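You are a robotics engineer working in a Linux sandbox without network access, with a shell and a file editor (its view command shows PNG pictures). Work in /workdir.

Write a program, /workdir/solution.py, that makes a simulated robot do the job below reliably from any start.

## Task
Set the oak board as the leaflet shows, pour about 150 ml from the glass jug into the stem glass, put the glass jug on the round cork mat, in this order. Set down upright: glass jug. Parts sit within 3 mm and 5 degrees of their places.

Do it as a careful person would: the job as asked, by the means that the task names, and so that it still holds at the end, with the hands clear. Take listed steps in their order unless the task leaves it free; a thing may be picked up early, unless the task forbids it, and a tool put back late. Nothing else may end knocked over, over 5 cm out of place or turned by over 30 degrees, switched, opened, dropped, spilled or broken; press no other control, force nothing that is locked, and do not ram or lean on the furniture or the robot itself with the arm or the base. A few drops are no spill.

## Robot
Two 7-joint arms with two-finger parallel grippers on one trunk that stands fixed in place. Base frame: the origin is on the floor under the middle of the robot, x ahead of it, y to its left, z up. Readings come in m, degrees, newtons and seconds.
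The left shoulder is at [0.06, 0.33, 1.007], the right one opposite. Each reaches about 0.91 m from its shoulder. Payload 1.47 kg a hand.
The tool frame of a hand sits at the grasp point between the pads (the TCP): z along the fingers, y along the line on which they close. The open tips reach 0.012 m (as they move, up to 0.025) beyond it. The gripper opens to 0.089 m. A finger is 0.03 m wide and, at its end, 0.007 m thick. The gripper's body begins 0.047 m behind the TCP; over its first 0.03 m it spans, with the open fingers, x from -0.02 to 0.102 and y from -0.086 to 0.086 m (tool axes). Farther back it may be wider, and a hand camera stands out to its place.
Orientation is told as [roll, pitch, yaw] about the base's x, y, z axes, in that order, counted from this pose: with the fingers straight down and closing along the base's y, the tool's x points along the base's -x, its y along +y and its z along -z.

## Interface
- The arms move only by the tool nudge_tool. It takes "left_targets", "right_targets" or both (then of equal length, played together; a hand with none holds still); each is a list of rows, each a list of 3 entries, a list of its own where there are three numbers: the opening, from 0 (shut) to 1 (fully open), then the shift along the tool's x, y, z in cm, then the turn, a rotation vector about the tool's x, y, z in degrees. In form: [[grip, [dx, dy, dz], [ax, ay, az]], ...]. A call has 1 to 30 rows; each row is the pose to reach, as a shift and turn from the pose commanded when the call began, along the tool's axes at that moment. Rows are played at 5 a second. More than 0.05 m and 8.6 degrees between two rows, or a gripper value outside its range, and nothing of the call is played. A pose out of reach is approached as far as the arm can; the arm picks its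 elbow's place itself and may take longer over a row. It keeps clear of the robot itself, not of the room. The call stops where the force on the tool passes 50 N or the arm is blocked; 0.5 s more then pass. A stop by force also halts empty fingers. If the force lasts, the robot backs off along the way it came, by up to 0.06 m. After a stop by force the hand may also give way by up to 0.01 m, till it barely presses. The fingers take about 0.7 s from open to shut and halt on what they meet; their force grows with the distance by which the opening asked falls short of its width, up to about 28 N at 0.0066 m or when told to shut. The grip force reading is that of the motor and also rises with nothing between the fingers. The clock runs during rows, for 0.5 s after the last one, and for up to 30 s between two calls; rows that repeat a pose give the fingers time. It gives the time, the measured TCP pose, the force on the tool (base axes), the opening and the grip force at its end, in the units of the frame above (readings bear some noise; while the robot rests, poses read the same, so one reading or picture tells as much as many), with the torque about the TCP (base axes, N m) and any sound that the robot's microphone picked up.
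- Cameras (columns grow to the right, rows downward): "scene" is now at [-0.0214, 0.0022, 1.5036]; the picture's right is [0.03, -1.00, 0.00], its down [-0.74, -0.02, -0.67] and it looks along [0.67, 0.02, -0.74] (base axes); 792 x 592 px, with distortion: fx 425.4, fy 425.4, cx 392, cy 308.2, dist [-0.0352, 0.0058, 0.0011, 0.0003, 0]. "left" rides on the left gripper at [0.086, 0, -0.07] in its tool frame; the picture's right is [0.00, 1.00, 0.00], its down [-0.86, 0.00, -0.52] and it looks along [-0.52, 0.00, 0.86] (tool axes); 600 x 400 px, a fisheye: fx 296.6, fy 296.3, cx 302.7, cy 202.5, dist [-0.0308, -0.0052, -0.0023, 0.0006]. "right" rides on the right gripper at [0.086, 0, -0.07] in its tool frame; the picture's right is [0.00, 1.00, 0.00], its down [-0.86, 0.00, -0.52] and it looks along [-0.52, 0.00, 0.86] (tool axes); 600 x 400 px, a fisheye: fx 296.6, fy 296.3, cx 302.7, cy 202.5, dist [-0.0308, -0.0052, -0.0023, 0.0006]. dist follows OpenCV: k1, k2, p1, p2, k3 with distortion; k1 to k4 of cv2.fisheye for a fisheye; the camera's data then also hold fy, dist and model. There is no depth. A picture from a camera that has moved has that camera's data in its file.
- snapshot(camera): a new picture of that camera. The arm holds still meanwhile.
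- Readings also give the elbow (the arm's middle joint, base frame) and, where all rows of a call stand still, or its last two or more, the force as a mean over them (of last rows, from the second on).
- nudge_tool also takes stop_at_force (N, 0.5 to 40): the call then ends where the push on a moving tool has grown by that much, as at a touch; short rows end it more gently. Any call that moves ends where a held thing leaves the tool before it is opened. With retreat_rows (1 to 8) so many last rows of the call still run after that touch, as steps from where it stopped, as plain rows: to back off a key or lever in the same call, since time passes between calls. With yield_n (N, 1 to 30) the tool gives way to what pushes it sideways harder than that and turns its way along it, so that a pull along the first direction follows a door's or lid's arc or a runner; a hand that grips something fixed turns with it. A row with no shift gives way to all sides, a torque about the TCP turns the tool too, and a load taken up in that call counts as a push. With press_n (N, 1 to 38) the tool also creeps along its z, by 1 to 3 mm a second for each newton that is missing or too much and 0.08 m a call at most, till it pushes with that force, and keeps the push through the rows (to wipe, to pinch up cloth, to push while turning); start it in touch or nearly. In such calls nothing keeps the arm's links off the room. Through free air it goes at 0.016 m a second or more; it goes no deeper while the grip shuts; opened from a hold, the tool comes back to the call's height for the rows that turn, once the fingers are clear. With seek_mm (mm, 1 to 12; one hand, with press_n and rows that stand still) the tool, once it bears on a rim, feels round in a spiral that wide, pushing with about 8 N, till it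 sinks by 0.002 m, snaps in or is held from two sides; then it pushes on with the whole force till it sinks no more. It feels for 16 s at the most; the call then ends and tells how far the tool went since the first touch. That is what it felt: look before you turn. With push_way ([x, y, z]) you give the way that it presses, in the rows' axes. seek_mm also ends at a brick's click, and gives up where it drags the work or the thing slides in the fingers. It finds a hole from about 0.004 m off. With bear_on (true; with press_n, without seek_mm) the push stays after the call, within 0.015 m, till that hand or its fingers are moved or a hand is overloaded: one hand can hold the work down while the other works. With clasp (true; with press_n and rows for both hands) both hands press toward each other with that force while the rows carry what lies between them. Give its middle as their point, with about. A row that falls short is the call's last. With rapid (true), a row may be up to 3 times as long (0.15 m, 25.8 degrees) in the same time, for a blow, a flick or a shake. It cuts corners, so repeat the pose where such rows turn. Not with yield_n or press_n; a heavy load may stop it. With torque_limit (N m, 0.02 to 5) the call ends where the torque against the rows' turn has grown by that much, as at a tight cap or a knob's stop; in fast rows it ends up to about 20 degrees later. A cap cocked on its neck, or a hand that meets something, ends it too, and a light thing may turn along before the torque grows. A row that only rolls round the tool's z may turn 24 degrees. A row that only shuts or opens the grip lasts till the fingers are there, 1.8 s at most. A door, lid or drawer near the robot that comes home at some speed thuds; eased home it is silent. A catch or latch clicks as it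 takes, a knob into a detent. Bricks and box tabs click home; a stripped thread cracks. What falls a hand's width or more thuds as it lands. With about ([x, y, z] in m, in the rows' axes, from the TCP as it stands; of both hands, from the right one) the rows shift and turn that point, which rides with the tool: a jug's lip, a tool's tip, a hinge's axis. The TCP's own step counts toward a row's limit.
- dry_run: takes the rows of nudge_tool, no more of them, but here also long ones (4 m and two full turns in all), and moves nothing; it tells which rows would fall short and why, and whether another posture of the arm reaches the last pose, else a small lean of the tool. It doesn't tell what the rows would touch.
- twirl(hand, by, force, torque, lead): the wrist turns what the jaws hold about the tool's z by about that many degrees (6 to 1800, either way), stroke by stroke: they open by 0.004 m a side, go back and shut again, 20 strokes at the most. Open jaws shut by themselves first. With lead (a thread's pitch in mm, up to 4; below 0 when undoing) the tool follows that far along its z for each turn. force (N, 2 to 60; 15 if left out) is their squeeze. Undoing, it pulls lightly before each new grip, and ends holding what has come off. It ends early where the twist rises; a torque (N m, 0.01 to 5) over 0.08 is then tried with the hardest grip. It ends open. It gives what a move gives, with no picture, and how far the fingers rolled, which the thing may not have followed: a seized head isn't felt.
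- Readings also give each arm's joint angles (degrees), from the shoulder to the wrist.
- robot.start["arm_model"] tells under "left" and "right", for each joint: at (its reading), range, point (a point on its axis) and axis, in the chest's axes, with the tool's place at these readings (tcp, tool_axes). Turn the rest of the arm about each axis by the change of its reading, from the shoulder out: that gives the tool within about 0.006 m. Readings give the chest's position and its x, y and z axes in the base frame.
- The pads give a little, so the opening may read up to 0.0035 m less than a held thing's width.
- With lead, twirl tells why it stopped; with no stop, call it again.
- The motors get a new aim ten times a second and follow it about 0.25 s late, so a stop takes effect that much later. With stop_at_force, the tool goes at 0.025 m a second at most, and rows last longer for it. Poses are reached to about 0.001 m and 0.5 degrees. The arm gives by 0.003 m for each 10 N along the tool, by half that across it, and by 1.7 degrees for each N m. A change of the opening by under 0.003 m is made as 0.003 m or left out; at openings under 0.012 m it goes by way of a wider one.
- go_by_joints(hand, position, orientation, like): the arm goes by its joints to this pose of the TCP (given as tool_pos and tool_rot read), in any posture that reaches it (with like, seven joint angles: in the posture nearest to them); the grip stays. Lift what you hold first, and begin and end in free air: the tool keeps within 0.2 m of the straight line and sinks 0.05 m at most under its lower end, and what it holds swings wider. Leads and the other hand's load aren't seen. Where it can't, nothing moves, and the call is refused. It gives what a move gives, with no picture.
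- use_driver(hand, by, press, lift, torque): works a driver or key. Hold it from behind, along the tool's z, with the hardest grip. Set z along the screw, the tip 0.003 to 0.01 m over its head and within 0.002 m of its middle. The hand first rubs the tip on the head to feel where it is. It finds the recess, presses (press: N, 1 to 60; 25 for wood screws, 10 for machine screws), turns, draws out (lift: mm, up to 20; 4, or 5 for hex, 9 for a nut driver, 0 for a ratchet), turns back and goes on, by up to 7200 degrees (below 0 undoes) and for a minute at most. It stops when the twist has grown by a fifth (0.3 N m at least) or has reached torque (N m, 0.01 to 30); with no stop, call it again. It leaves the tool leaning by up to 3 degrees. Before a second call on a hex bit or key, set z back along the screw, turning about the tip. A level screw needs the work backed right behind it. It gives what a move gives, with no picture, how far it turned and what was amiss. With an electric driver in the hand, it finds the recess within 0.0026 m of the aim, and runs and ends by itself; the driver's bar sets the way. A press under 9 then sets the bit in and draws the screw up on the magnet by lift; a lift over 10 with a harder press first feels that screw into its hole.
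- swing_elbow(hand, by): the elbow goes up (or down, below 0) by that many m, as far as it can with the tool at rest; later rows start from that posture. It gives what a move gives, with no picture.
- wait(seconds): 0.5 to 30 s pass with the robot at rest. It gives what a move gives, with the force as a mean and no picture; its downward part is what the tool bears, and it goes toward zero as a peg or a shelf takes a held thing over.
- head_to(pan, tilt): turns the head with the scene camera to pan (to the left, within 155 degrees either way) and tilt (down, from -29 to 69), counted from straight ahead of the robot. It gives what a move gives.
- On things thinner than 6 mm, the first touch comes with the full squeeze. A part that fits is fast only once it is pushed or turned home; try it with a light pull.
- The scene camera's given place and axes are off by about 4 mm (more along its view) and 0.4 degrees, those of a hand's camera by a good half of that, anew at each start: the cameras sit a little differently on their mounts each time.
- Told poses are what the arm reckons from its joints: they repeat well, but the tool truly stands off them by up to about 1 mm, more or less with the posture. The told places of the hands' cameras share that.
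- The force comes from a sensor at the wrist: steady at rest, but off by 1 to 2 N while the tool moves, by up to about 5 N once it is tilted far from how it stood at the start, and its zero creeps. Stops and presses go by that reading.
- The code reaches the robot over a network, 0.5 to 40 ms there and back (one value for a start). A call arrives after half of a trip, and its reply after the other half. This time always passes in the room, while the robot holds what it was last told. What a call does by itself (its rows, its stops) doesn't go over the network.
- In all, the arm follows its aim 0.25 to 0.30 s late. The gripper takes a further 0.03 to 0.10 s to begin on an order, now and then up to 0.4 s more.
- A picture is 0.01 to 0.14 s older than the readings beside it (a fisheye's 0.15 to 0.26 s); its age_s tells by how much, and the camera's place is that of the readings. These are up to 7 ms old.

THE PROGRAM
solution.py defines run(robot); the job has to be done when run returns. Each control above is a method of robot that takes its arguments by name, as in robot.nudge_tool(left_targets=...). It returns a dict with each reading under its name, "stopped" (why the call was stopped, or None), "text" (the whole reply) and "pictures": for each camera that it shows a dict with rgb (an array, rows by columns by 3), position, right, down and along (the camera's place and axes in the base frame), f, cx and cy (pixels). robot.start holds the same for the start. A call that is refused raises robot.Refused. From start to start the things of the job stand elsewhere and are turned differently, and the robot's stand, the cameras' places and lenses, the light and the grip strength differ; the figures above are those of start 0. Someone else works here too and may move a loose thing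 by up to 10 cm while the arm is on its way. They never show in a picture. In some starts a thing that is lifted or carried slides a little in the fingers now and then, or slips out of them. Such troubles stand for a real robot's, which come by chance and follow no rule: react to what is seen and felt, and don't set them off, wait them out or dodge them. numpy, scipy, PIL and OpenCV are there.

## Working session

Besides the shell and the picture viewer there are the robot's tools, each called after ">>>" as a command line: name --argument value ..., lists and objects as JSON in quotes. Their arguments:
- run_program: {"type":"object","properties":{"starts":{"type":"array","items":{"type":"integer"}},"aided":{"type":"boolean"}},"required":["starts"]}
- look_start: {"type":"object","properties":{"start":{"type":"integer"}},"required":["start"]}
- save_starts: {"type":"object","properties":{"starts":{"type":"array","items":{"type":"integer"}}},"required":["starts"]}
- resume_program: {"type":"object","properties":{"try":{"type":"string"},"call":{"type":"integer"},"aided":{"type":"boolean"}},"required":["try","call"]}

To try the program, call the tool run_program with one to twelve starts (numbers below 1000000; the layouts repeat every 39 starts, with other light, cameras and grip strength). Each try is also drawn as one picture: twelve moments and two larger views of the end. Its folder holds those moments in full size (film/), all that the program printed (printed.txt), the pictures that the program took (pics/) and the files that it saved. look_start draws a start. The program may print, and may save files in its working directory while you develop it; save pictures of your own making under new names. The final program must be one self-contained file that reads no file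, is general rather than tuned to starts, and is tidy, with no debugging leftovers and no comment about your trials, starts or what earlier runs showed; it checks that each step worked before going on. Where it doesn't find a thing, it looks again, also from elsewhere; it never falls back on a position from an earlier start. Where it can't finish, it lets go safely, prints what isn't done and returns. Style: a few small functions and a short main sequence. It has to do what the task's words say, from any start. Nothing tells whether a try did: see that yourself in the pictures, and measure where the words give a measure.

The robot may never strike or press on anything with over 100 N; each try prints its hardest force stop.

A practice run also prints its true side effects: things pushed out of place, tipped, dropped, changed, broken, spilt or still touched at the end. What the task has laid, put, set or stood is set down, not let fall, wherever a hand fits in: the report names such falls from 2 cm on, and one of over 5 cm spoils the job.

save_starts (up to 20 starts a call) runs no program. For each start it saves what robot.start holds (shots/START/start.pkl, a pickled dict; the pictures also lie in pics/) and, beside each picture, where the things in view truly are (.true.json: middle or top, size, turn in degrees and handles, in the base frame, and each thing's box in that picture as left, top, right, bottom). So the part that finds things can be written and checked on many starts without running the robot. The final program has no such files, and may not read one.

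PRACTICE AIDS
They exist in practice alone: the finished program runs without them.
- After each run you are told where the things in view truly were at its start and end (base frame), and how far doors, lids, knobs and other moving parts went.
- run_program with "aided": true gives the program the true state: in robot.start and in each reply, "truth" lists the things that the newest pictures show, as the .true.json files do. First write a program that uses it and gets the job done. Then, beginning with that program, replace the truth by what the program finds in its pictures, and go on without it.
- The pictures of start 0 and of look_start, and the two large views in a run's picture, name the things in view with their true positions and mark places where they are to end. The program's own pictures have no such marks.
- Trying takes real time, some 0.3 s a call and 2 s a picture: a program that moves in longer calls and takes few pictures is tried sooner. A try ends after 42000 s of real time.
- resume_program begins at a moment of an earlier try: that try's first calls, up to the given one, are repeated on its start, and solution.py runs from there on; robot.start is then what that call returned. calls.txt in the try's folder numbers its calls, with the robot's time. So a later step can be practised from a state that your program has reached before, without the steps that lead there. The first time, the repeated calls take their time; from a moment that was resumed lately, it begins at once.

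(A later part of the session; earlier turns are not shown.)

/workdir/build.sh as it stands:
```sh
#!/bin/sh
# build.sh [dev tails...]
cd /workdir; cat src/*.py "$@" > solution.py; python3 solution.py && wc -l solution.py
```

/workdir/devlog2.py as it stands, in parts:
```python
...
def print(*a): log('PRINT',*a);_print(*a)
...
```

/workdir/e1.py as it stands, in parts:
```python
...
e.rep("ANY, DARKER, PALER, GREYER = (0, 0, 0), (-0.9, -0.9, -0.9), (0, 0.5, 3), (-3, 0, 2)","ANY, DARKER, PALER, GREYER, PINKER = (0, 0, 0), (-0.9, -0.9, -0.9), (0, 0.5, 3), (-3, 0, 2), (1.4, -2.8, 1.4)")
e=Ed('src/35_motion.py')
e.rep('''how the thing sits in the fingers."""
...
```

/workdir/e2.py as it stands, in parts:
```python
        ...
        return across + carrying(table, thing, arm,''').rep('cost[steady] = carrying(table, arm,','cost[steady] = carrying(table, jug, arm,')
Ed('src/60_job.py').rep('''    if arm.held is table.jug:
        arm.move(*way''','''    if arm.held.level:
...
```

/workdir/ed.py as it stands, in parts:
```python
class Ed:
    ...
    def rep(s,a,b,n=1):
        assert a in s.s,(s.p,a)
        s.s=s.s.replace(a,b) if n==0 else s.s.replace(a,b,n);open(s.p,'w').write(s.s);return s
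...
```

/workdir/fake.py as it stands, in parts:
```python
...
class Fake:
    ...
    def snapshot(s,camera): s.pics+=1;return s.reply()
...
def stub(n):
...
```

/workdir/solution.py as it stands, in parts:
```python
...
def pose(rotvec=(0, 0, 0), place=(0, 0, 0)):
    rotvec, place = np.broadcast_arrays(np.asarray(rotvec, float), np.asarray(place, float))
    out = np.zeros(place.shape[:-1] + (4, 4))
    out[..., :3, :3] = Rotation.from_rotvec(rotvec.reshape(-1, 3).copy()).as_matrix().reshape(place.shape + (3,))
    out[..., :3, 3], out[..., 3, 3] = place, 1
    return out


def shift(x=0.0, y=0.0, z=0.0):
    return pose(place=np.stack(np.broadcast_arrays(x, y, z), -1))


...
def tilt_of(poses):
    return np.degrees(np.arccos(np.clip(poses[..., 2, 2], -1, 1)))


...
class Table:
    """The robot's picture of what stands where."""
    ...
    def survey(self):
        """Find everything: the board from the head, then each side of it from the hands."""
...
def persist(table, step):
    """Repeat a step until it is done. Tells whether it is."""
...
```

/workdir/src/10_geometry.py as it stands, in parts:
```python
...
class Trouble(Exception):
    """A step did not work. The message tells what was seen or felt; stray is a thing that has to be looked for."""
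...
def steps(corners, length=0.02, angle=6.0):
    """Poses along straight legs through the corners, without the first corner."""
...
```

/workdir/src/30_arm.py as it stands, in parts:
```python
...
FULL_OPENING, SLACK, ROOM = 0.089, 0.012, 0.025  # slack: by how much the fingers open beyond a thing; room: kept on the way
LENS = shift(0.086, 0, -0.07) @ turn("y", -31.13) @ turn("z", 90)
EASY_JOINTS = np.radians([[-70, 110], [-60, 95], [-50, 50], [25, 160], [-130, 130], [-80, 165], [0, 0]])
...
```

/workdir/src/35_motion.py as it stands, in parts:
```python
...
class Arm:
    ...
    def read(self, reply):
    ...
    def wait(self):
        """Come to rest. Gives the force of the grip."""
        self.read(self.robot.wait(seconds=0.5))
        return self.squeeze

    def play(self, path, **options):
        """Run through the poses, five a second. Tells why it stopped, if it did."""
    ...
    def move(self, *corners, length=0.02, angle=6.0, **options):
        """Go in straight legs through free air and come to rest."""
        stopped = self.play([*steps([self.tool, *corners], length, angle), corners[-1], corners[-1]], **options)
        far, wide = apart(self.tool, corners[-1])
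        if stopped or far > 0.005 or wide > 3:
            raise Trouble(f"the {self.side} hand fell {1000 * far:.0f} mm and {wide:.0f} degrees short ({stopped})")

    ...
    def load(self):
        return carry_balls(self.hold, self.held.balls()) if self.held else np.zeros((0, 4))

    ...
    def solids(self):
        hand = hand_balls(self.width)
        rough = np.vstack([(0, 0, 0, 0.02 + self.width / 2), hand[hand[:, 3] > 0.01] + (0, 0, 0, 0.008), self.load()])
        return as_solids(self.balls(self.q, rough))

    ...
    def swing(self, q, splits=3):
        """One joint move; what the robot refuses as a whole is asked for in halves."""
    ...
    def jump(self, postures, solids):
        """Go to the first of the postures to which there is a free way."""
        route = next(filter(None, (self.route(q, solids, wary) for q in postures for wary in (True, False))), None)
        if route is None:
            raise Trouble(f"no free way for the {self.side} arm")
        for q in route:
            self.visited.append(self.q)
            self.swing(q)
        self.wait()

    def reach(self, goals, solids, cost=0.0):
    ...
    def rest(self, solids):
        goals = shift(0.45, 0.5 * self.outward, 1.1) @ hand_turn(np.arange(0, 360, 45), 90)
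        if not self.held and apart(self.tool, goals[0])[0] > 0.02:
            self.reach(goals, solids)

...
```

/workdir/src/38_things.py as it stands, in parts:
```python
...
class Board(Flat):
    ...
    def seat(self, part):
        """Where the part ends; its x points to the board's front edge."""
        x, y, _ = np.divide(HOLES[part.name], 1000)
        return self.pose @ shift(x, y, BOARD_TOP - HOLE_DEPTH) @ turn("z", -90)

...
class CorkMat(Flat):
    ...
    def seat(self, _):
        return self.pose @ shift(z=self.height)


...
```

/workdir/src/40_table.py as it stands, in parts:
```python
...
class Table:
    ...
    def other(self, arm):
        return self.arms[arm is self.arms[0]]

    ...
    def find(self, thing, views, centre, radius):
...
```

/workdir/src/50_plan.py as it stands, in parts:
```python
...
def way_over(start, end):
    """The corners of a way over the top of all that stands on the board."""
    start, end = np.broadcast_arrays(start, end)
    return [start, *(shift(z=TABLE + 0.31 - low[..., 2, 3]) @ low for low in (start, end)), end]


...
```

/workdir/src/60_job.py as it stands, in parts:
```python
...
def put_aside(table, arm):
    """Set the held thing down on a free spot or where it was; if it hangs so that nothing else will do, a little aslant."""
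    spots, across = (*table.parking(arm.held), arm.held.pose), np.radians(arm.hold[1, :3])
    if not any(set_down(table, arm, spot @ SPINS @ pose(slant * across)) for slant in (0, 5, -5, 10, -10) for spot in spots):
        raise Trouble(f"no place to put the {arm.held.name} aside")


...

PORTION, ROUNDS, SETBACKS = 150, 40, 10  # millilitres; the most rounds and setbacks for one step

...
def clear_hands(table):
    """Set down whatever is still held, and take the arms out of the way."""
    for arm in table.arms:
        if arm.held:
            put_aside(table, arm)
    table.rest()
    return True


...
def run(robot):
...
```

```bash
cd /workdir && cat src/38_things.py; cat fake.py t.py
```

```text
# ---------------------------------------------------------------- the things of the job

TABLE, BOARD_TOP, HOLE_DEPTH = 0.74, 0.024, 0.014
HOLES = {"sesame jar": (0, 40, 41), "hemp jar": (62, 40, 41), "chia jar": (124, 40, 41), "goji dish": (112, -34, 55),
         "strawberry": (50, -38, 33.5), "scoop": (-4, -38, 13), "glass": (-100, 0, 69.75),
         "red straw": (-44, 56, 8.9), "green straw": (-44, -56, 8.9)}  # x, y and width in mm, as on the leaflet
LEVEL = np.array([1, 1, 0.02, 0.02, 0.02, 1])  # share of the leeway that a thing has as it slides on the table
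Grips = namedtuple("Grips", "width tools")


def grips(width, heights, pitches, inset, aside=0.0, flips=(0, 180)):
    """Tool poses in a thing's frame: its axis, at those heights, lies inset behind the fingertips."""
    height, pitch, flip = grid(heights, pitches, flips)
    return Grips(width, shift(z=height) @ hand_turn(0, pitch) @ shift(aside, 0, inset - tip_reach(width)) @ turn("z", flip))


def drum(radius, bottom, top):
    return Solid(shift(z=(bottom + top) / 2), (radius, (top - bottom) / 2))


def slab(width, depth, height):
    return Solid(shift(z=height / 2), (width / 2, depth / 2, height / 2))


class Thing:
    """Something on the table. Its frame is at its foot, with z along its axis.

    height, shape, body: its size, its looks, and the solids that it fills.
    rests: the ways it can lie, as (tilt, height of its middle, number of headings to try).
    ends: its frames that look alike.
    props: where along it small stands hold it up.
    leeway: how far a guess of its pose may be off (m and degrees).
    plain: the share of its outline that shows at the least in close views.
    wobble: the tilt from which it rights itself.
    holds, makeshifts, top: its grips, best kind first; those that only do for setting it aside; those for guiding it.
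    squeezes: by how much less than its width to shut.
    level: whether it has to be carried upright.
    drop: how far above its seat it may be let go.
    play, lean: how far from its seat and from upright it may show.
    """
    leeway, props, squeezes, wobble = (0.004, 0.004, 0.004, 6, 6, 6), (), (FULL_OPENING,), 5
    ends, makeshifts, drop, level, play, lean, plain = np.eye(4)[None], [], 0.0, False, 0.003, 4.5, 0.37

    def __init__(self, name):
        self.name, self.pose = name, None

    def solids(self):
        return [] if self.pose is None else [Solid(self.pose @ part.pose, part.half) for part in self.body]

    def balls(self):
        radius = max(part.half[0] for part in self.body)
        return np.array([(0, 0, z, 1.1 * radius) for z in np.linspace(0.7 * radius, self.height - 0.7 * radius, 9)])

    def middle(self, poses):
        return (poses @ shift(z=self.height / 2))[..., :3, 3]

    def nudged(self, poses, x):
        middle = self.middle(poses)
        return pose(place=middle) @ nudge_of(x) @ pose(place=-middle) @ poses

    def fit(self, views, guess, spans=NARROW, loose=1.0):
        """The pose near the guess whose outline lies on the edges, and the share of the outline that does."""
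        x, share = align([(view, self.shape) for view in views],
                         lambda x, view, _: inv(view.pose) @ self.nudged(guess, x), np.multiply(self.leeway, loose), spans)
        return self.nudged(guess, x), share

    def best_fit(self, views, guesses, loose=1.0):
        """The best of the fits from the guesses; the first guess is the likeliest."""
        fits = [self.fit(views, guess, WIDE, loose) for guess in guesses]
        return max(fits, key=lambda fit: fit[1] + likeness(self.shape, views, fit[0]) / 2 + 0.03 * (fit is fits[0]))

    def score(self, views, poses):
        return likeness(self.shape, views, poses)

    def ways(self):
        """All ways to rest, with the middle over the origin."""
        return np.concatenate([shift(z=middle) @ turn("z", np.arange(count) * 360 / count) @ turn("y", tilt)
                               for tilt, middle, count in self.rests]) @ shift(z=-self.height / 2)

    def search(self, views, spots, hunches=np.zeros((0, 4, 4))):
        """The best fit among the hunches and all ways to rest on the spots."""
        poses = (pose(place=spots)[:, None] @ self.ways()).reshape(-1, 4, 4)
        for count, keep in ((6, 30000), (18, 5000)):
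            poses = poses[np.argsort(-likeness(self.shape, views, poses, count))[:keep]]
        poses = poses[np.argsort(-self.score(views, poses))[:1000]]
        marks = np.hstack([self.middle(poses), 0.02 * poses[:, :3, 2], 0.02 * poses[:, :3, 0]])
        poses = poses[~np.tril(norm(marks - marks[:, None], axis=-1) < 0.02, -1).any(1)][:24]
        dice = np.random.default_rng(0)
        for size in (0.9, 0.7, 0.5, 0.4, 0.3):
            tries = self.nudged(poses, dice.normal(0, self.leeway, (30, 1, 6)) * LEVEL * np.linspace(0, size, 30)[:, None, None])
            poses = tries[likeness(self.shape, views, tries).argmax(0), np.arange(len(poses))]
        return max((self.fit(views, guess) for guess in (*poses, *hunches)),
                   key=lambda fit: self.score(views, fit[0]) * fit[1])

    def study(self, views):
        """Take from close views what a plain fit doesn't tell."""
        if tilt_of(self.pose) < self.wobble:
            self.pose, _ = self.fit(views, upright(self.pose @ shift(z=self.height / 2)) @ shift(z=-self.height / 2),
                                    loose=(1, 1, 1, 0.01, 0.01, 0.01))


class Flat(Thing):
    leeway, plain = (0.005, 0.005, 0.0005, 0.1, 0.1, 2), 0.2

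    def seats(self, thing):
        """Whether the thing is at its place; heights show less well than the rest."""
        off = thing.middle(thing.pose) - thing.middle(self.seat(thing))
        return norm(off * (1, 1, 0.5)) < thing.play and tilt_of(thing.pose) < thing.lean

    def hole(self, thing):
        """The middle of the rim and the radius of the hole that takes the thing, if there is one."""
        if thing.name in HOLES:
            return self.seat(thing)[:3, 3] + (0, 0, HOLE_DEPTH), HOLES[thing.name][2] / 2000


class Board(Flat):
    height, rests, body = BOARD_TOP, [(0, BOARD_TOP / 2, 60)], [slab(0.32, 0.16, BOARD_TOP)]
    rims = [(*circle(width / 2000, BOARD_TOP, (x / 1000, y / 1000)), DARKER) for x, y, width in HOLES.values()]
    shape = Plank((*oblong(shift(z=BOARD_TOP), 0.32, 0.16), (3, 0, -6)), rims + 3 * [rim for rim in rims if len(rim[0]) < 20])

    def seat(self, part):
        """Where the part ends; its x points to the board's front edge."""
        x, y, _ = np.divide(HOLES[part.name], 1000)
        return self.pose @ shift(x, y, BOARD_TOP - HOLE_DEPTH) @ turn("z", -90)

    def takes(self, thing):
        """Whether the thing has its foot in its hole, though it may lean."""
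        return thing.name in HOLES and apart(thing.pose, self.seat(thing))[0] < 0.006


class GreyMat(Flat):
    height, rests, body = 0.008, [(0, 0.004, 31)], [slab(0.24, 0.26, 0.008)]
    shape = Drawing([(*oblong(shift(z=0.006), 0.24, 0.26), GREYER)])


class CorkMat(Flat):
    height, rests, body = 0.008, [(0, 0.004, 1)], [drum(0.06, 0, 0.008)]
    shape = Drawing([(*circle(0.061, 0.004), WARMER)], faint=0.03)

    def seat(self, _):
        return self.pose @ shift(z=self.height)


class Leaflet(Thing):
    leeway, plain, sheet = Flat.leeway, Flat.plain, shift(z=0.003) @ turn("x", 60.5) @ shift(y=0.15)
    height, rests, shape = 0, [(0, 0, 60)], Drawing([(*oblong(sheet, 0.42, 0.3), PALER)])
    body = [Solid(sheet, (0.22, 0.16, 0.01)), Solid(shift(0, 0.12, 0.06), (0.21, 0.06, 0.06))]


class Jar(Thing):
    height, rests, body = 0.0845, [(0, 0.042, 1), (90, 0.02, 18)], [drum(0.02, 0, 0.0845)]
    holds, plain = [grips(0.04, (0.05, 0.062), range(-45, 91, 15), 0.007)], 0.25
    labels = {"sesame jar": (PALER, (0.05, 0.2, 0.38)), "hemp jar": (GREENER, (-0.4, -0.03, -0.05)),
              "chia jar": (DARKER, (-0.68, -0.48, -0.16))}  # contrast to the background, log colour over the cork's

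    def __init__(self, name):
        super().__init__(name)
        self.shape = Lathe([([(29, 20.2), (57, 20.2)], self.labels[name][0], LINE, LINE),
                            ([(68, 16.6), (84.5, 17.7)], WARMER, LINE, CAP), ([(11, 16.6), (27, 16.6)], ANY, LINE, OPEN)])
        inside, outside, contrasts = self.shape.probes
        own = np.arange(len(inside)) % 6 < 2  # these set the glass against the jar's own cork, whatever lies behind
        outside[own], contrasts[own] = inside[own] * (0.9, 0.9, 0) + (0, 0, 0.078), (-4, 0, 4)
        inside[own, 2] = np.resize([0.05, 0.05, 0.02, 0.02, 0.06, 0.06], own.sum())

    def score(self, views, poses):
        """Nothing counts where the label is more like another jar's."""
        points, tint, seen = self.shape.probes[0], 0.0, 1e-6
        for view in views:
            pixels = view.project(carry(self.shape.facing(poses, view.pose[:3, 3]), points))
            colours, free = sample(view.soft, pixels), sample(view.free, pixels).mean(-1, keepdims=True) > 0.8
            label, cork = (np.median(colours[..., part, :], -2)
                           for part in (abs(points[:, 2] - 0.043) < 0.014, points[:, 2] > 0.065))
            tint, seen = tint + free * (label - cork), seen + free
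        off = (tint / seen)[..., None, :] - [colour for _, colour in self.labels.values()]
        nearest = norm(off - 0.65 * off.mean(-1, keepdims=True), axis=-1).argmin(-1)
        return super().score(views, poses) * (nearest == list(self.labels).index(self.name))


class Dish(Thing):
    height, rests, body = 0.044, [(0, 0.022, 1), (14, 0.023, 6)], [drum(0.027, 0, 0.044)]
    holds = [grips(0.054, (0.031, 0.038), range(45, 91, 15), 0.008)]
    shape = Lathe([([(4, 23.6), (39, 23.6)], 1.5 * REDDER, LINE, OPEN), ([(0, 27), (44, 27)], ANY, CAP, CAP)], 0.05)


class Strawberry(Thing):
    height, rests = 0.027, [(0, 0.0135, 1), (45, 0.015, 8), (120, 0.012, 8)]
    body = [drum(0.0145, 0, 0.012), drum(0.0125, 0.012, 0.027)]
    leeway, squeezes = (0.004, 0.004, 0.004, 25, 25, 25), np.linspace(0.0007, 0.0025, 7)
    wobble, drop, play = 20, 0.018, 0.004
    holds = [grips(0.029, (0.008, 0.01), range(-45, 91, 15), 0.004, 0.008), grips(0.025, (0.017,), (90,), 0.001)]
    shape = Lump([([(-0.6, 9.7), (0, 10.5), (2, 12.5), (4, 13.6), (7, 14.2), (12, 13.4), (15.5, 12), (19, 10), (22, 7.7),
                    (25, 4.9), (26.5, 2.6), (27.1, 0.5)], REDDER / 2.2, OPEN, OPEN)], step=0.0005)

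    def search(self, views, *where):
        """It is nearly round, so every way that it may lie is fitted."""
        centre = (super().search(views, *where)[0] @ shift(z=0.011))[:3, 3]
        guesses = pose(rotvec_of(self.ways()), centre) @ shift(z=-0.011)
        return max((self.fit(views, guess) for guess in guesses), key=lambda fit: sharpness(self.shape, views, fit[0]))


class Scoop(Thing):
    """The half-open bowl faces along its x."""
    height, rests, body = 0.092, [(88, 0.01, 30)], [drum(0.006, 0, 0.058), drum(0.01, 0.058, 0.092)]
    holds = [grips(0.012, (0.036, 0.04), range(45, 66, 10), 0.006, -0.012, 180),
             grips(0.012, (0.036, 0.04), range(15, 66, 10), 0.006, -0.012),
             grips(0.012, (0.036, 0.043), range(15, 66, 10), 0.004, -0.015)]
    props, plain, top = (0.015, 0.05), 0.5, grips(0.0204, (0.084,), range(45, 91, 15), 0.007)
    shape = Lathe([([(0, 6), (57, 6), (61, 7.3), (64, 10), (79, 10.2), (92, 9)], (1, 1.5, -0.7), CAP, OPEN)])
    shape.sides[:, 3:] = shape.rings[:, 8:] = ANY  # its colour helps to find it on a mat, but not against the board
    arc = carry(turn("z", np.arange(60, 301, 30)), np.array([(0.009, 0, 0.092)]))[:, 0]
    cut = np.array([(5.2, 8.2, 65), (5.3, 8.8, 79), (4.6, 7.7, 92)]) / 1000
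    lip = Drawing([(*polyline(arc, 0.0005), ANY), (*polyline(cut, 0.001), ANY), (*polyline(cut * (1, -1, 1), 0.001), ANY)], 0.15)

    def study(self, views):
        """The lip shows over a span of turns, of which the middle counts."""
        spun = self.pose @ turn("z", np.arange(360))
        self.pose = spun[np.argmax(gaussian_filter1d([sharpness(self.lip, views, way) for way in spun], 4, mode="wrap"))]


class Glass(Thing):
    height, rests, level, plain = 0.17, [(0, 0.085, 1)], True, 0.29
    body = [drum(0.035, 0, 0.004), drum(0.005, 0, 0.072), drum(0.027, 0.072, 0.085), drum(0.0345, 0.085, 0.17)]
    holds = [grips(0.01, (0.036, 0.042), (15, 20, 23, 26), 0.008, 0, 0)]
    makeshifts = [grips(0.069, (0.115,), range(15, 76, 15), 0.012)]
    bowl = np.array([(75.6, 14.6), (79, 21), (88, 28.5), (98, 32.4), (110, 34.3), (122, 34.7), (134, 34.4),
                     (146, 33.4), (170, 31.5)])
    shape = Lathe([(bowl, HAZY, OPEN, OPEN), ([(12, 4.8), (68, 4.8)], HAZY, OPEN, OPEN),
                   ([(1.3, 34.4), (2, 34.4)], ANY, RIM, OPEN)], 0.02)
    inside = np.array([(74, 4), (75.5, 11), (78, 17), (82, 22.2), (88, 26.6), (98, 30.6), (110, 32.6), (122, 33),
                       (134, 32.7), (170, 29.9)])

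    def filling(self, view):
        """The millilitres in it, from how far up its near wall is pink and in shade; the surface is lighter, or glares."""
        z, around = np.arange(74, 170, 0.25), np.radians(np.arange(-48, 49, 6))[:, None]
        radius = np.interp(z, *self.inside.T)
        wall = np.stack([radius * np.cos(around), radius * np.sin(around), z + 0 * around], -1) / 1000
        colours = sample(view.soft, view.project(carry(self.shape.facing(self.pose, view.pose[:3, 3]), wall)))
        pink, light = colours @ PINKER > 0.3, colours[..., 1]
        shade = np.percentile(light[pink], 25) if pink.any() else 0
        level = np.argmax(np.cumsum(np.mean(pink & (light < shade + 0.25), 0) - 0.5))
        return np.pi * np.sum(radius[:level] ** 2) * 0.25 / 1000


class Straw(Thing):
    height, rests, body = 0.19, [(90, 0.01, 25)], [drum(0.004, 0, 0.19)]
    holds = [grips(0.008, (0.065, 0.08, 0.1), range(10, 71, 10), 0.0065, -0.009, 180),  # the camera has to see its foot
             grips(0.008, (0.12, 0.175), range(10, 81, 10), 0.0065, -0.009, 180),
             grips(0.008, (0.06, 0.09, 0.12, 0.175), range(10, 61, 10), 0.003, -0.015, 180)]
    leeway, props, plain = (0.003, 0.003, 0.004, 2, 2, 2), (0.042, 0.148), 0.3
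    top, play, lean = grips(0.008, (0.19,), range(5, 36, 10), 0.012, 0.004, 180), 0.004, 1.2
    squeezes = (0.0006, 0.0006, 0.0007, 0.0007, 0.0008, 0.0008, 0.0008)
    ends = shift(z=(0, height)) @ turn("x", (0, 180))

    def __init__(self, name, colour):
        super().__init__(name)
        borders = np.r_[0, (12.5 + 15 * np.arange(12)[:, None] + (-2.65, 2.65)).ravel(), 190]
        self.shape = Lathe([([(a, 4), (b, 4)], colour, LINE, LINE) for a, b in borders.reshape(-1, 2)])
        inside, outside, _ = self.shape.probes  # some set the last stripes against where the next ones would be
        inside[::3, 2] = np.resize((0.005, 0.185), len(inside[::3]))
        outside[::3] = inside[::3] + np.sign(inside[::3, 2:] - 0.1) * (0, 0, 0.015)

    def search(self, views, *where):
        """The stripes repeat, so the best fit is also slid along itself."""
        slid = super().search(views, *where)[0] @ shift(z=np.arange(-50, 51) / 1000)
        return self.fit(views, slid[np.argmax(self.score(views, slid))], (2, 1.2, 1.2))

    def study(self, views):
        self.pose = min(self.pose @ self.ends, key=tilt_of)


class Jug(Thing):
    """The spout points along its x."""
    height, rests, level, plain, play = 0.12, [(0, 0.06, 1)], True, 0.33, 0.008
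    handle = np.array([(-41, 0, 104), (-60, 0, 103), (-67.5, 0, 95), (-68.3, 0, 52), (-65, 0, 42), (-58, 0, 38),
                       (-39, 0, 29.5)]) / 1000
    body = [drum(0.036, 0, 0.12), drum(0.038, 0.1, 0.12), Solid(shift(0.038, 0, 0.112), (0.01,)),
            *(Solid(pose(place=point), (0.0065,)) for point in polyline(handle, 0.006)[0])]
    holds = [grips(0.072, (0.05, 0.068), (5, 15, 25), 0.012), grips(0.074, (0.09, 0.1), range(45, 91, 15), 0.012)]
    shape = Lathe([([(4, 31.5), (60, 33.2)], 1.5 * REDDER, LINE, OPEN), ([(85, 36.7), (120, 37.9)], HAZY, OPEN, RIM)], 0.03)
    drained = Lathe(4 * [([(4, 31.5), (16, 31.9)], PINKER, LINE, OPEN)] + [([(45, 35.3), (120, 37.9)], HAZY, OPEN, RIM)], 0.03)

    def balls(self):
        return np.vstack([super().balls(), np.insert(self.handle, 3, 0.01, 1)])

    def study(self, views):
        """The handle shows as two thin bright lines."""
        super().study(views)
        spun, shine = self.pose @ turn("z", np.arange(360)), 0.0
        points, tangents = polyline(self.handle, 0.002)
        middles, along = carry(spun, points), carry(pose(rotvec_of(spun)), tangents)
        for view in views:
            aside = np.multiply.outer((1, -1), unit(np.cross(along, middles - view.pose[:3, 3])))
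            inner, on, outer = (sample(view.soft, view.project(middles + r * aside)) @ GLASSY for r in (0.0023, 0.0053, 0.0083))
            ridge = np.clip(np.minimum(on - outer, on - inner + 0.1), -0.1, 0.3)
            shine = shine + np.mean(ridge * sample(view.free, view.project(middles)), (0, 2))
        self.pose = spun[np.argmax(shine)]
"""kinematic stand-in for the robot: catches code errors and tests the planner (perception is stubbed with the truth)"""
import pickle,json,sys,os,time
def truth_of(s):
    T={}
    for c in ('scene','left','right'):
        for x in json.load(open(f'/workdir/shots/{s}/pics/000_{c}.true.json'))['things']: T[x['name']]=x
    return T
class Fake:
    class Refused(Exception): pass
    def __init__(s,n):
        s.start=pickle.load(open(f'/workdir/shots/{n}/start.pkl','rb'));s.t=0;s.pics=0
        s.ch={k:Chain(s.start,k) for k in ('left','right')};s.q={k:np.radians(s.start[k+'_joint angles']) for k in s.ch};s.w={k:.089 for k in s.ch};s.bw={k:0 for k in s.ch}
    def reply(s):
        r=dict(time=s.t,stopped=None,text='',pictures=s.start['pictures'])
        for k,c in s.ch.items():
            T=c.forward(s.q[k])[0]
            r.update({k+'_tool_pos':T[:3,3],k+'_tool_rot':Rotation.from_matrix((T@turn('y',180))[:3,:3]).as_euler('xyz',degrees=True),k+'_joint angles':np.degrees(s.q[k]),k+'_width':s.w[k],k+'_force':[0,0,0],k+'_finger_force':5*(s.w[k]<=s.bw[k]),k+'_mean force':[0,0,0]})
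        return r
    def wait(s,seconds): s.t+=seconds;return s.reply()
    def head_to(s,**k): return s.reply()
    def snapshot(s,camera): s.pics+=1;return s.reply()
    def go_by_joints(s,hand,position,orientation,like): s.t+=1+np.abs(np.radians(like)-s.q[hand]).max();s.q[hand]=np.radians(like);return s.reply()
    def nudge_tool(s,left_targets=None,right_targets=None,**o):
        k,rows=('left',left_targets) if left_targets else ('right',right_targets);c=s.ch[k];T=c.forward(s.q[k])[0];last=T
        assert len(rows)<=30
        for g,d,a in rows:
            G=T@pose(np.radians(a),np.array(d)/100);far,wide=apart(last,G);assert far<=.05 and wide<=8.6 and 0<=g<=1;last=G
            s.q[k]=c.solve(s.q[k],G,4)[0];s.w[k]=max(g*.089,s.bw[k])
        s.t+=.5+.2*len(rows);return s.reply()
def true_pose(t,T,n):
    key={'glass':'stem glass','board':'oak','red straw':'red paper','green straw':'green paper'}.get(t.name,t.name.split()[0])
    b=T['oak board']['centre']
    if t.name=='leaflet': return shift(b[0]+.115,b[1]-.03,.74)@turn('z',-90)
    if t.name=='left mat': g=T['stem glass'];return shift(*g['centre'][:2],.74)@turn('z',g['yaw'])@shift(-.06,-.06)
    if t.name=='right mat': g=T['wooden seed scoop'];return shift(*g['centre'][:2],.74)@turn('z',g['yaw'])@shift(-.028,-.09)
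    x=[x for k,x in T.items() if key in k][0]
    if 'top' in x: return shift(*x['top'][:2],.74)
    if t.name=='jug': return shift(*x['centre'][:2],.748)@turn('z',x['yaw']-90)@shift(.018)
    if x['tilt']<3: return shift(*x['centre'][:2],x['foot_top_z'][0])@turn('z',x['yaw'])
    if t.name=='scoop': return shift(*x['centre'])@turn('z',x['yaw']-180)@turn('y',95)@turn('z',-90)@shift(z=-.046)
    return shift(*x['centre'])@turn('z',x['yaw']+SIGN)@turn('y',x['tilt'])@shift(z=-t.height/2)
SIGN=-90
def stub(n):
    T=truth_of(n);G=globals()
    G['align']=lambda sights,place,spread,spans=0:(np.zeros(len(spread)),0.9)
    Thing.search=Strawberry.search=lambda t,v,sp,h=0:(true_pose(t,T,n) if t.pose is None else t.pose,0.9)
    for c in (Thing,Straw,Jar,Jug,Scoop,Strawberry): c.fit=lambda t,v,g,spans=0,loose=1:(g,0.9);c.score=lambda t,v,p:np.full(p.shape[:-2],0.9);c.study=lambda t,v:None
    def flip(t,v): t.pose=max(t.pose@t.ends,key=lambda p:p[2,2])
    Straw.study=flip
    co=Arm.close_on
    def close_on(a,t,w,g): a.robot.bw[a.side]=w-.0005;co(a,t,w,g)
    Arm.close_on=close_on
    gr=Arm.grip
    def grip(a,o):
        if o>a.robot.bw[a.side]+.008: a.robot.bw[a.side]=0
        gr(a,o)
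    Arm.grip=grip
    class V:
        def __init__(s,p): s.pose=np.eye(4);s.free=np.zeros(1)
        def shows(s,p): return np.ones(1)
        def hide(s,b): pass
    G['View']=V;G['likeness']=lambda sh,v,p,c=None:np.zeros(p.shape[:-2])
    G['trace']=lambda *a:[np.zeros((99,3))]*4;Glass.filling=lambda g,v,n=[0]:n.append(0) or 12*len(n)
"""t.py [starts]: the whole job on the fake robot"""
import os;os.environ['OMP_NUM_THREADS']='1';os.environ['OPENBLAS_NUM_THREADS']='1'
import glob,sys
for _f in sorted(glob.glob('/workdir/src/*.py')): exec(compile(open(_f).read(),_f,'exec'))
exec(open('fake.py').read())
def one(n):
    import io,contextlib,traceback
    G=globals();stub(n);r=Fake(n);t0=time.time();out=io.StringIO();tk=take;pp=plan_pick;N=[0]
    def take2(table,thing,p):
        print('%s%s:%s%.1f%s'%(thing.name[:3],'(%d)'%N[0] if N[0]>1 else '',p.arm.side[0],p.cost,'' if p.width==thing.holds[0].width else '*'),end=' ');N[0]=0;return tk(table,thing,p)
    def pp2(*a): N[0]+=1;return pp(*a)
    G['take']=take2;G['plan_pick']=pp2;G['tip']=lambda *a:True
    G['persist']=lambda table,step:any(step() for _ in range(8))
    if os.environ.get('ONLY'):
        pt=put
        def put2(table,thing,base):
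            if any(k in thing.name for k in os.environ['ONLY'].split(',')): return pt(table,thing,base)
            thing.pose=base.seat(thing);return True
        G['put']=put2
        if 'jug' not in os.environ['ONLY']: G['pour']=lambda t:True
    with contextlib.redirect_stdout(out):
        try: run(r)
        except Trouble as e: print('TROUBLE',e,[f.name for f in traceback.extract_tb(e.__traceback__)][4:])
        except Exception as e: print('CRASH',repr(e)[:100],[(f.name,f.lineno) for f in traceback.extract_tb(e.__traceback__)][-3:])
    return '%d [%.0fs %dp cpu %.0f] '%(n,r.t,r.pics,time.time()-t0)+out.getvalue().strip().replace('Done.','')
if __name__=='__main__':
    from multiprocessing import Pool
    for l in Pool(2,maxtasksperchild=1).imap(one,[int(a) for a in sys.argv[1:]] or range(39)): print(l,flush=True)
```

```bash
cd /workdir && cp -r src src_bak12 && cat > tg.py <<'EOF'
"""tg.py [starts]: give up at the pour; does the jug get set down?"""
import os;os.environ['OMP_NUM_THREADS']='1';os.environ['OPENBLAS_NUM_THREADS']='1'
import glob,sys
for _f in sorted(glob.glob('/workdir/src/*.py')): exec(compile(open(_f).read(),_f,'exec'))
exec(open('fake.py').read())
def one(n):
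    import io,contextlib,traceback
    G=globals();stub(n);r=Fake(n);t0=time.time();out=io.StringIO()
    def tip2(*a): raise Trouble('x')
    G['tip']=tip2
    pt=put
    def put2(table,thing,base):
        if 'jug' in thing.name: return pt(table,thing,base)
        thing.pose=base.seat(thing);return True
    G['put']=put2
    G['SETBACKS']=2
    with contextlib.redirect_stdout(out):
        try: run(r)
        except Exception as e: print('CRASH',repr(e)[:100],[(f.name,f.lineno) for f in traceback.extract_tb(e.__traceback__)][-3:])
    return '%d [%.0fs %dp cpu %.0f] '%(n,r.t,r.pics,time.time()-t0)+out.getvalue().strip().replace('\n',' | ').replace('Trouble: x | ','').replace('Not done: pour 150 ml, put the jug on the cork mat, see that the straws still stand','ND')
if __name__=='__main__':
    from multiprocessing import Pool
    for l in Pool(2,maxtasksperchild=1).imap(one,[int(a) for a in sys.argv[1:]] or range(39)): print(l,flush=True)
EOF
nproc; time timeout 550 python3 tg.py 22 0 1 2 3 4 5 6; cat runs/054_start490/printed.txt | uniq -c
```

```text
2
22 [214s 26p cpu 69] ND
0 [207s 26p cpu 66] ND
1 [207s 26p cpu 74] ND
2 [208s 26p cpu 71] ND
3 [195s 26p cpu 75] ND
4 [203s 26p cpu 70] ND
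5 [195s 26p cpu 67] ND
6 [206s 26p cpu 70] ND
      1 Trouble: the red straw is no longer where it was
      1 Trouble: the green straw is no longer where it was
     10 Trouble: the glass was not seen in its place
     10 Trouble: no place to put the jug aside
      1 Not done: pour 150 ml, put the jug on the cork mat, see that the straws still stand, clear the hands
real	4m46.690s
user	9m17.674s
sys	0m2.018s
```

```bash
cd /workdir && python3 - <<'EOF'
from ed import Ed
e=Ed('src/35_motion.py')
e.rep('''        """Go to the first of the postures to which there is a free way."""''','''        """Go to the first of the postures to which there is a free way; in short joint moves, which keep closer to it."""''')
e.rep('''            self.visited.append(self.q)
            self.swing(q)
''','''            self.visited.append(self.q)
            for part in np.linspace(self.q, q, 2 + int(np.abs(q - self.q).max() / STRIDE))[1:]:
                self.swing(part)
''')
e=Ed('src/30_arm.py')
e.rep('''LENS = shift(0.086''','''STRIDE = np.radians(80)  # the most that a joint turns in one joint move
LENS = shift(0.086''')
EOF
diff -r src src_bak12; cat ed.py
cat > probe_g.py <<'EOF'


# ---- dev: the glass lies on its side at the pour
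import pickle
np.set_printoptions(precision=3, suppress=True, linewidth=200)
def run(robot):
    first = pickle.load(open('/workdir/shots/490/start.pkl', 'rb'))
    class R:
        start, Refused = first, robot.Refused
        def __getattr__(s, n): return getattr(robot, n)
    table = Table(R())
    for arm in table.arms: arm.wait()
    arm = table.arms[0]; q0 = arm.q; top = arm.tool
    arm.move(shift(z=0.12) @ arm.tool)
    table.survey()
    for t in table.loose: print(t.name, t.pose[:3, 3], round(float(tilt_of(t.pose))))
    table.rest()
    arm.jump([q0], table.solids(arm))
    arm.swing(np.radians([-15.4, -16.2, 2.7, 160.3, -48.1, 10.6, -116.9])); arm.wait()
    print([x['centre'] for x in robot.snapshot(camera='scene')['truth'] if 'stem' in x['name']])
    global SETBACKS
    SETBACKS = 2
    def state():
        print('glass', table.glass.pose[:3, 3], round(float(tilt_of(table.glass.pose))), [(a.tool[:3, 3], np.degrees(a.q).round(), a.held and a.held.name) for a in table.arms])
    print(persist(table, partial(pour, table))); state()
    pickle.dump(({t.name: t.pose for t in (*table.loose, *table.flats, table.leaflet)}, {t.name: p for t, p in table.perches.items()},
                 [(a.q, a.tool, a.hold, a.width) for a in table.arms]), open('state.pkl', 'wb'))
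    print(persist(table, partial(clear_hands, table))); state()
EOF
./build.sh probe_g.py
```

```text
diff -r src/30_arm.py src_bak12/30_arm.py
6d5
< STRIDE = np.radians(80)  # the most that a joint turns in one joint move
diff -r src/35_motion.py src_bak12/35_motion.py
154c154
<         """Go to the first of the postures to which there is a free way; in short joint moves, which keep closer to it."""
---
>         """Go to the first of the postures to which there is a free way."""
160,161c160
<             for part in np.linspace(self.q, q, 2 + int(np.abs(q - self.q).max() / STRIDE))[1:]:
<                 self.swing(part)
---
>             self.swing(q)
class Ed:
    def __init__(s,p): s.p=p;s.s=open(p).read()
    def rep(s,a,b,n=1):
        assert a in s.s,(s.p,a)
        s.s=s.s.replace(a,b) if n==0 else s.s.replace(a,b,n);open(s.p,'w').write(s.s);return s
    def cut(s,a,z,b):
        i=s.s.index(a);j=s.s.index(z,i+1) if z else len(s.s)
        s.s=s.s[:i]+b+s.s[j:];open(s.p,'w').write(s.s);return s
1703 solution.py
```

>>> resume_program --try "054_start490" --call 548 --aided true

```text
start 490: the program crashed; ended at 912 s after 3 calls; force stops 0; side effects: none; picture: runs/062_start490/film.png
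truly, at the start (base frame, m): oak board middle [0.644, 0.099, 0.752], turned -89.0 degrees; stem glass middle [0.694, 0.412, 0.833], turned -79.0 degrees; jar of sesame seeds middle [0.398, -0.066, 0.76], turned 177.0 degrees; jar of hemp seeds middle [0.614, -0.188, 0.79], turned -155.0 degrees; jar of chia seeds middle [0.507, -0.307, 0.79], turned -13.0 degrees; covered dish of goji berries middle [0.586, -0.384, 0.767], turned -9.0 degrees; garnish strawberry middle [0.453, -0.319, 0.761], turned -94.0 degrees; wooden seed scoop middle [0.43, -0.221, 0.762], turned 89.0 degrees; red paper straw middle [0.525, 0.439, 0.759], turned 11.0 degrees; green paper straw middle [0.564, 0.447, 0.759], turned 11.0 degrees; glass jug middle [0.668, 0.544, 0.808], turned 11.0 degrees; round cork mat top [0.445, 0.12, 0.748], turned -111.0 degrees
truly, at the end (base frame, m): oak board middle [0.644, 0.099, 0.752], turned -89.0 degrees; stem glass middle [0.644, 0.199, 0.835], turned -137.0 degrees; jar of sesame seeds middle [0.683, 0.1, 0.792], turned 164.0 degrees; jar of hemp seeds middle [0.685, 0.037, 0.792], turned -92.0 degrees; jar of chia seeds middle [0.686, -0.025, 0.792], turned -105.0 degrees; covered dish of goji berries middle [0.611, -0.013, 0.772], turned 174.0 degrees; garnish strawberry middle [0.607, 0.05, 0.763], turned 134.0 degrees; wooden seed scoop middle [0.606, 0.103, 0.796], turned -89.0 degrees; red paper straw middle [0.525, 0.439, 0.759], turned 11.0 degrees; green paper straw middle [0.564, 0.447, 0.759], turned 11.0 degrees; glass jug middle [0.668, 0.544, 0.808], turned 11.0 degrees; round cork mat top [0.445, 0.12, 0.748], turned -111.0 degrees; serving leaflet middle [0.851, 0.079, 0.873], turned -89.0 degrees; round cork mat middle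 [0.445, 0.12, 0.744], turned -111.0 degrees; dark grey board middle [0.519, -0.25, 0.749], turned -90.0 degrees
Traceback (most recent call last):
  File "solution.py", line 1689, in run
    arm.move(shift(z=0.12) @ arm.tool)
    ~~~~~~~~^^^^^^^^^^^^^^^^^^^^^^^^^^
  File "solution.py", line 546, in move
    raise Trouble(f"the {self.side} hand fell {1000 * far:.0f} mm and {wide:.0f} degrees short ({stopped})")
<run_path>.Trouble: the left hand fell 39 mm and 0 degrees short (out of reach)
```

```bash
cd /workdir && sed -i 's/arm.move(shift(z=0.12) @ arm.tool)/arm.move(shift(z=0.06) @ arm.tool)/' probe_g.py && ./build.sh probe_g.py
```

```text
1703 solution.py
```

>>> resume_program --try "054_start490" --call 548 --aided true

```text
start 490: the program crashed; ended at 1035 s after 82 calls; force stops 0; side effects: none; picture: runs/063_start490/film.png
truly, at the start (base frame, m): oak board middle [0.644, 0.099, 0.752], turned -89.0 degrees; stem glass middle [0.694, 0.412, 0.833], turned -79.0 degrees; jar of sesame seeds middle [0.398, -0.066, 0.76], turned 177.0 degrees; jar of hemp seeds middle [0.614, -0.188, 0.79], turned -155.0 degrees; jar of chia seeds middle [0.507, -0.307, 0.79], turned -13.0 degrees; covered dish of goji berries middle [0.586, -0.384, 0.767], turned -9.0 degrees; garnish strawberry middle [0.453, -0.319, 0.761], turned -94.0 degrees; wooden seed scoop middle [0.43, -0.221, 0.762], turned 89.0 degrees; red paper straw middle [0.525, 0.439, 0.759], turned 11.0 degrees; green paper straw middle [0.564, 0.447, 0.759], turned 11.0 degrees; glass jug middle [0.668, 0.544, 0.808], turned 11.0 degrees; round cork mat top [0.445, 0.12, 0.748], turned -111.0 degrees
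truly, at the end (base frame, m): oak board middle [0.644, 0.099, 0.752], turned -89.0 degrees; stem glass middle [0.644, 0.199, 0.835], turned -137.0 degrees; jar of sesame seeds middle [0.683, 0.1, 0.792], turned 164.0 degrees; jar of hemp seeds middle [0.685, 0.037, 0.792], turned -92.0 degrees; jar of chia seeds middle [0.686, -0.025, 0.792], turned -105.0 degrees; covered dish of goji berries middle [0.611, -0.013, 0.772], turned 174.0 degrees; garnish strawberry middle [0.607, 0.05, 0.763], turned 134.0 degrees; wooden seed scoop middle [0.606, 0.103, 0.796], turned -89.0 degrees; red paper straw middle [0.525, 0.439, 0.759], turned 11.0 degrees; green paper straw middle [0.564, 0.447, 0.759], turned 11.0 degrees; glass jug middle [0.668, 0.544, 0.808], turned 11.0 degrees; round cork mat top [0.445, 0.12, 0.748], turned -111.0 degrees; dark grey board middle [0.624, 0.459, 0.749], turned -79.0 degrees; dark grey board middle [0.519, -0.25, 0.749], turned -90.0 degrees
Traceback (most recent call last):
  File "solution.py", line 1690, in run
    table.survey()
    ~~~~~~~~~~~~^^
  File "solution.py", line 1131, in survey
    self.seek(thing)
    ~~~~~~~~~^^^^^^^
  File "solution.py", line 1143, in seek
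    raise Trouble(f"the {thing.name} is nowhere to be seen")
<run_path>.Trouble: the scoop is nowhere to be seen
```

```bash
cd /workdir && python3 - <<'EOF'
from ed import Ed
Ed('probe_g.py').rep('''    table.survey()
''','''    find = table.find
    def find2(thing, *a):
        if thing not in table.parts[:7]: return find(thing, *a)
        thing.pose = table.board.seat(thing); return True
    table.find = find2
    table.survey()
    table.find = find; del table.perches[table.scoop]
''')
EOF
./build.sh probe_g.py
```

```text
1709 solution.py
```

>>> resume_program --try "054_start490" --call 548 --aided true

```text
start 490: the program ran to its end; ended at 1242 s after 191 calls; force stops 0; side effects: serve jug is still touched; picture: runs/064_start490/film.png
truly, at the start (base frame, m): oak board middle [0.644, 0.099, 0.752], turned -89.0 degrees; stem glass middle [0.694, 0.412, 0.833], turned -79.0 degrees; jar of sesame seeds middle [0.398, -0.066, 0.76], turned 177.0 degrees; jar of hemp seeds middle [0.614, -0.188, 0.79], turned -155.0 degrees; jar of chia seeds middle [0.507, -0.307, 0.79], turned -13.0 degrees; covered dish of goji berries middle [0.586, -0.384, 0.767], turned -9.0 degrees; garnish strawberry middle [0.453, -0.319, 0.761], turned -94.0 degrees; wooden seed scoop middle [0.43, -0.221, 0.762], turned 89.0 degrees; red paper straw middle [0.525, 0.439, 0.759], turned 11.0 degrees; green paper straw middle [0.564, 0.447, 0.759], turned 11.0 degrees; glass jug middle [0.668, 0.544, 0.808], turned 11.0 degrees; round cork mat top [0.445, 0.12, 0.748], turned -111.0 degrees
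truly, at the end (base frame, m): oak board middle [0.644, 0.099, 0.752], turned -89.0 degrees; stem glass middle [0.603, 0.267, 0.782], turned -151.0 degrees; jar of sesame seeds middle [0.683, 0.1, 0.792], turned 164.0 degrees; jar of hemp seeds middle [0.685, 0.037, 0.792], turned -92.0 degrees; jar of chia seeds middle [0.686, -0.025, 0.792], turned -105.0 degrees; covered dish of goji berries middle [0.611, -0.013, 0.772], turned 174.0 degrees; garnish strawberry middle [0.607, 0.05, 0.763], turned 134.0 degrees; wooden seed scoop middle [0.606, 0.103, 0.796], turned -89.0 degrees; red paper straw middle [0.524, 0.439, 0.759], turned 11.0 degrees; green paper straw middle [0.564, 0.447, 0.759], turned 11.0 degrees; glass jug middle [0.522, 0.23, 0.94], turned 76.0 degrees; round cork mat top [0.445, 0.12, 0.748], turned -111.0 degrees; round cork mat middle [0.445, 0.12, 0.744], turned -111.0 degrees; dark grey board middle [0.624, 0.459, 0.749], turned -79.0 degrees; serving leaflet middle [0.851, 0.079, 0.873], turned -89.0 degrees
jug [0.672 0.525 0.748] 0
sesame jar [0.684 0.099 0.75 ] 0
hemp jar [0.685 0.037 0.75 ] 0
chia jar [ 0.686 -0.025  0.75 ] 0
goji dish [ 0.611 -0.014  0.75 ] 0
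strawberry [0.607 0.048 0.75 ] 0
scoop [0.606 0.102 0.75 ] 0
glass [0.643 0.199 0.75 ] 0
red straw [0.544 0.346 0.757] 90
green straw [0.583 0.354 0.757] 90
[[0.603, 0.267, 0.782]]
Trouble: the glass was not seen in its place
Trouble: the glass was not seen in its place
False
glass [0.585 0.255 0.77 ] 14 [(array([0.541, 0.231, 0.951]), array([ -31.,   22.,   16.,  115.,   64.,   86., -136.]), 'jug'), (array([0.595, 0.168, 1.039]), array([ 27.,  48.,  13.,  46.,  27.,  75., -75.]), None)]
Trouble: no place to put the jug aside
Trouble: no place to put the jug aside
False
glass [0.585 0.255 0.77 ] 14 [(array([0.541, 0.231, 0.951]), array([ -31.,   22.,   16.,  115.,   64.,   86., -136.]), 'jug'), (array([0.595, 0.168, 1.039]), array([ 27.,  48.,  13.,  46.,  27.,  75., -75.]), None)]
```

```bash
cd /workdir && python3 - <<'EOF'
from ed import Ed
Ed('src/60_job.py').rep('''    """Set down whatever is still held, and take the arms out of the way."""
    for arm in table.arms:
        if arm.held:
            put_aside(table, arm)
''','''    """Raise whatever is still held clear of everything, set it down, and take the arms out of the way."""
    for arm in table.arms:
        if arm.held:
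            table.rest(table.other(arm))
            arm.play(steps(way_over(arm.tool, arm.tool)[:2], 0.01))
            put_aside(table, arm)
''')
EOF
cat > tg2.py <<'EOF'
import os;os.environ['OMP_NUM_THREADS']='1'
import glob,sys
for _f in sorted(glob.glob('/workdir/%s/*.py'%sys.argv[1])): exec(compile(open(_f).read(),_f,'exec'))
exec(open('fake.py').read())
stub(490);r=Fake(490);table=Table(r)
P,per,A=pickle.load(open('runs/064_start490/state.pkl','rb'))
for t in (*table.loose,*table.flats,table.leaflet):
    t.pose=P[t.name]
    if t.name in per: table.perches[t]=per[t.name]
for a,(q,tool,hold,w) in zip(table.arms,A):
    r.q[a.side]=q;r.w[a.side]=w;a.wait();a.hold=hold
a=table.arms[0];a.held=table.jug;a.opening=0;a.gripped=a.width;r.bw['left']=a.width
SETBACKS=2
print(persist(table,partial(clear_hands,table)),table.jug.pose[:3,3],a.held)
EOF
(python3 tg2.py src_bak12 | tr '\n' '|'; echo) & python3 tg2.py src; wait
```

```text
True [0.66533166 0.49224223 0.74816511] None
Trouble: no place to put the jug aside|Trouble: no place to put the jug aside|False [0.67090908 0.46936356 0.74866291] <__main__.Jug object at 0x7fd47bcc9400>|
```

```bash
cd /workdir && ./build.sh probe_g.py
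```

```text
1711 solution.py
```

>>> resume_program --try "054_start490" --call 548 --aided true

```text
start 490: the program ran to its end; ended at 1281 s after 268 calls; force stops 0; side effects: none; picture: runs/065_start490/film.png
truly, at the start (base frame, m): oak board middle [0.644, 0.099, 0.752], turned -89.0 degrees; stem glass middle [0.694, 0.412, 0.833], turned -79.0 degrees; jar of sesame seeds middle [0.398, -0.066, 0.76], turned 177.0 degrees; jar of hemp seeds middle [0.614, -0.188, 0.79], turned -155.0 degrees; jar of chia seeds middle [0.507, -0.307, 0.79], turned -13.0 degrees; covered dish of goji berries middle [0.586, -0.384, 0.767], turned -9.0 degrees; garnish strawberry middle [0.453, -0.319, 0.761], turned -94.0 degrees; wooden seed scoop middle [0.43, -0.221, 0.762], turned 89.0 degrees; red paper straw middle [0.525, 0.439, 0.759], turned 11.0 degrees; green paper straw middle [0.564, 0.447, 0.759], turned 11.0 degrees; glass jug middle [0.668, 0.544, 0.808], turned 11.0 degrees; round cork mat top [0.445, 0.12, 0.748], turned -111.0 degrees
truly, at the end (base frame, m): oak board middle [0.644, 0.099, 0.752], turned -89.0 degrees; stem glass middle [0.644, 0.199, 0.835], turned -137.0 degrees; jar of sesame seeds middle [0.683, 0.1, 0.792], turned 164.0 degrees; jar of hemp seeds middle [0.685, 0.037, 0.792], turned -92.0 degrees; jar of chia seeds middle [0.686, -0.025, 0.792], turned -105.0 degrees; covered dish of goji berries middle [0.611, -0.013, 0.772], turned 174.0 degrees; garnish strawberry middle [0.607, 0.05, 0.763], turned 134.0 degrees; wooden seed scoop middle [0.606, 0.103, 0.796], turned -89.0 degrees; red paper straw middle [0.524, 0.439, 0.759], turned 11.0 degrees; green paper straw middle [0.564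, 0.447, 0.759], turned 11.0 degrees; glass jug middle [0.664, 0.515, 0.808], turned 103.0 degrees; round cork mat top [0.445, 0.12, 0.748], turned -111.0 degrees; dark grey board middle [0.623, 0.459, 0.749], turned -79.0 degrees; dark grey board middle [0.519, -0.25, 0.749], turned -90.0 degrees
jug [0.672 0.525 0.748] 0
sesame jar [0.684 0.099 0.75 ] 0
hemp jar [0.685 0.037 0.75 ] 0
chia jar [ 0.686 -0.025  0.75 ] 0
goji dish [ 0.611 -0.014  0.75 ] 0
strawberry [0.607 0.048 0.75 ] 0
scoop [0.606 0.102 0.75 ] 0
glass [0.643 0.198 0.75 ] 0
red straw [0.543 0.346 0.757] 90
green straw [0.583 0.354 0.757] 90
[[0.644, 0.199, 0.835]]
143 ml are in the glass.
True
glass [0.644 0.199 0.75 ] 0 [(array([0.539, 0.176, 0.935]), array([ -20.,    4.,   17.,  142.,  104.,   61., -145.]), 'jug'), (array([0.68 , 0.06 , 0.955]), array([10., 58., 18., 48., 39., 75., 84.]), None)]
True
glass [0.644 0.199 0.75 ] 0 [(array([0.45, 0.5 , 1.1 ]), array([-27., -10.,   3., 106.,   1.,  84., -69.]), None), (array([ 0.451, -0.499,  1.1  ]), array([-22., -10.,  -2., 106.,  -0.,  84., 112.]), None)]
```

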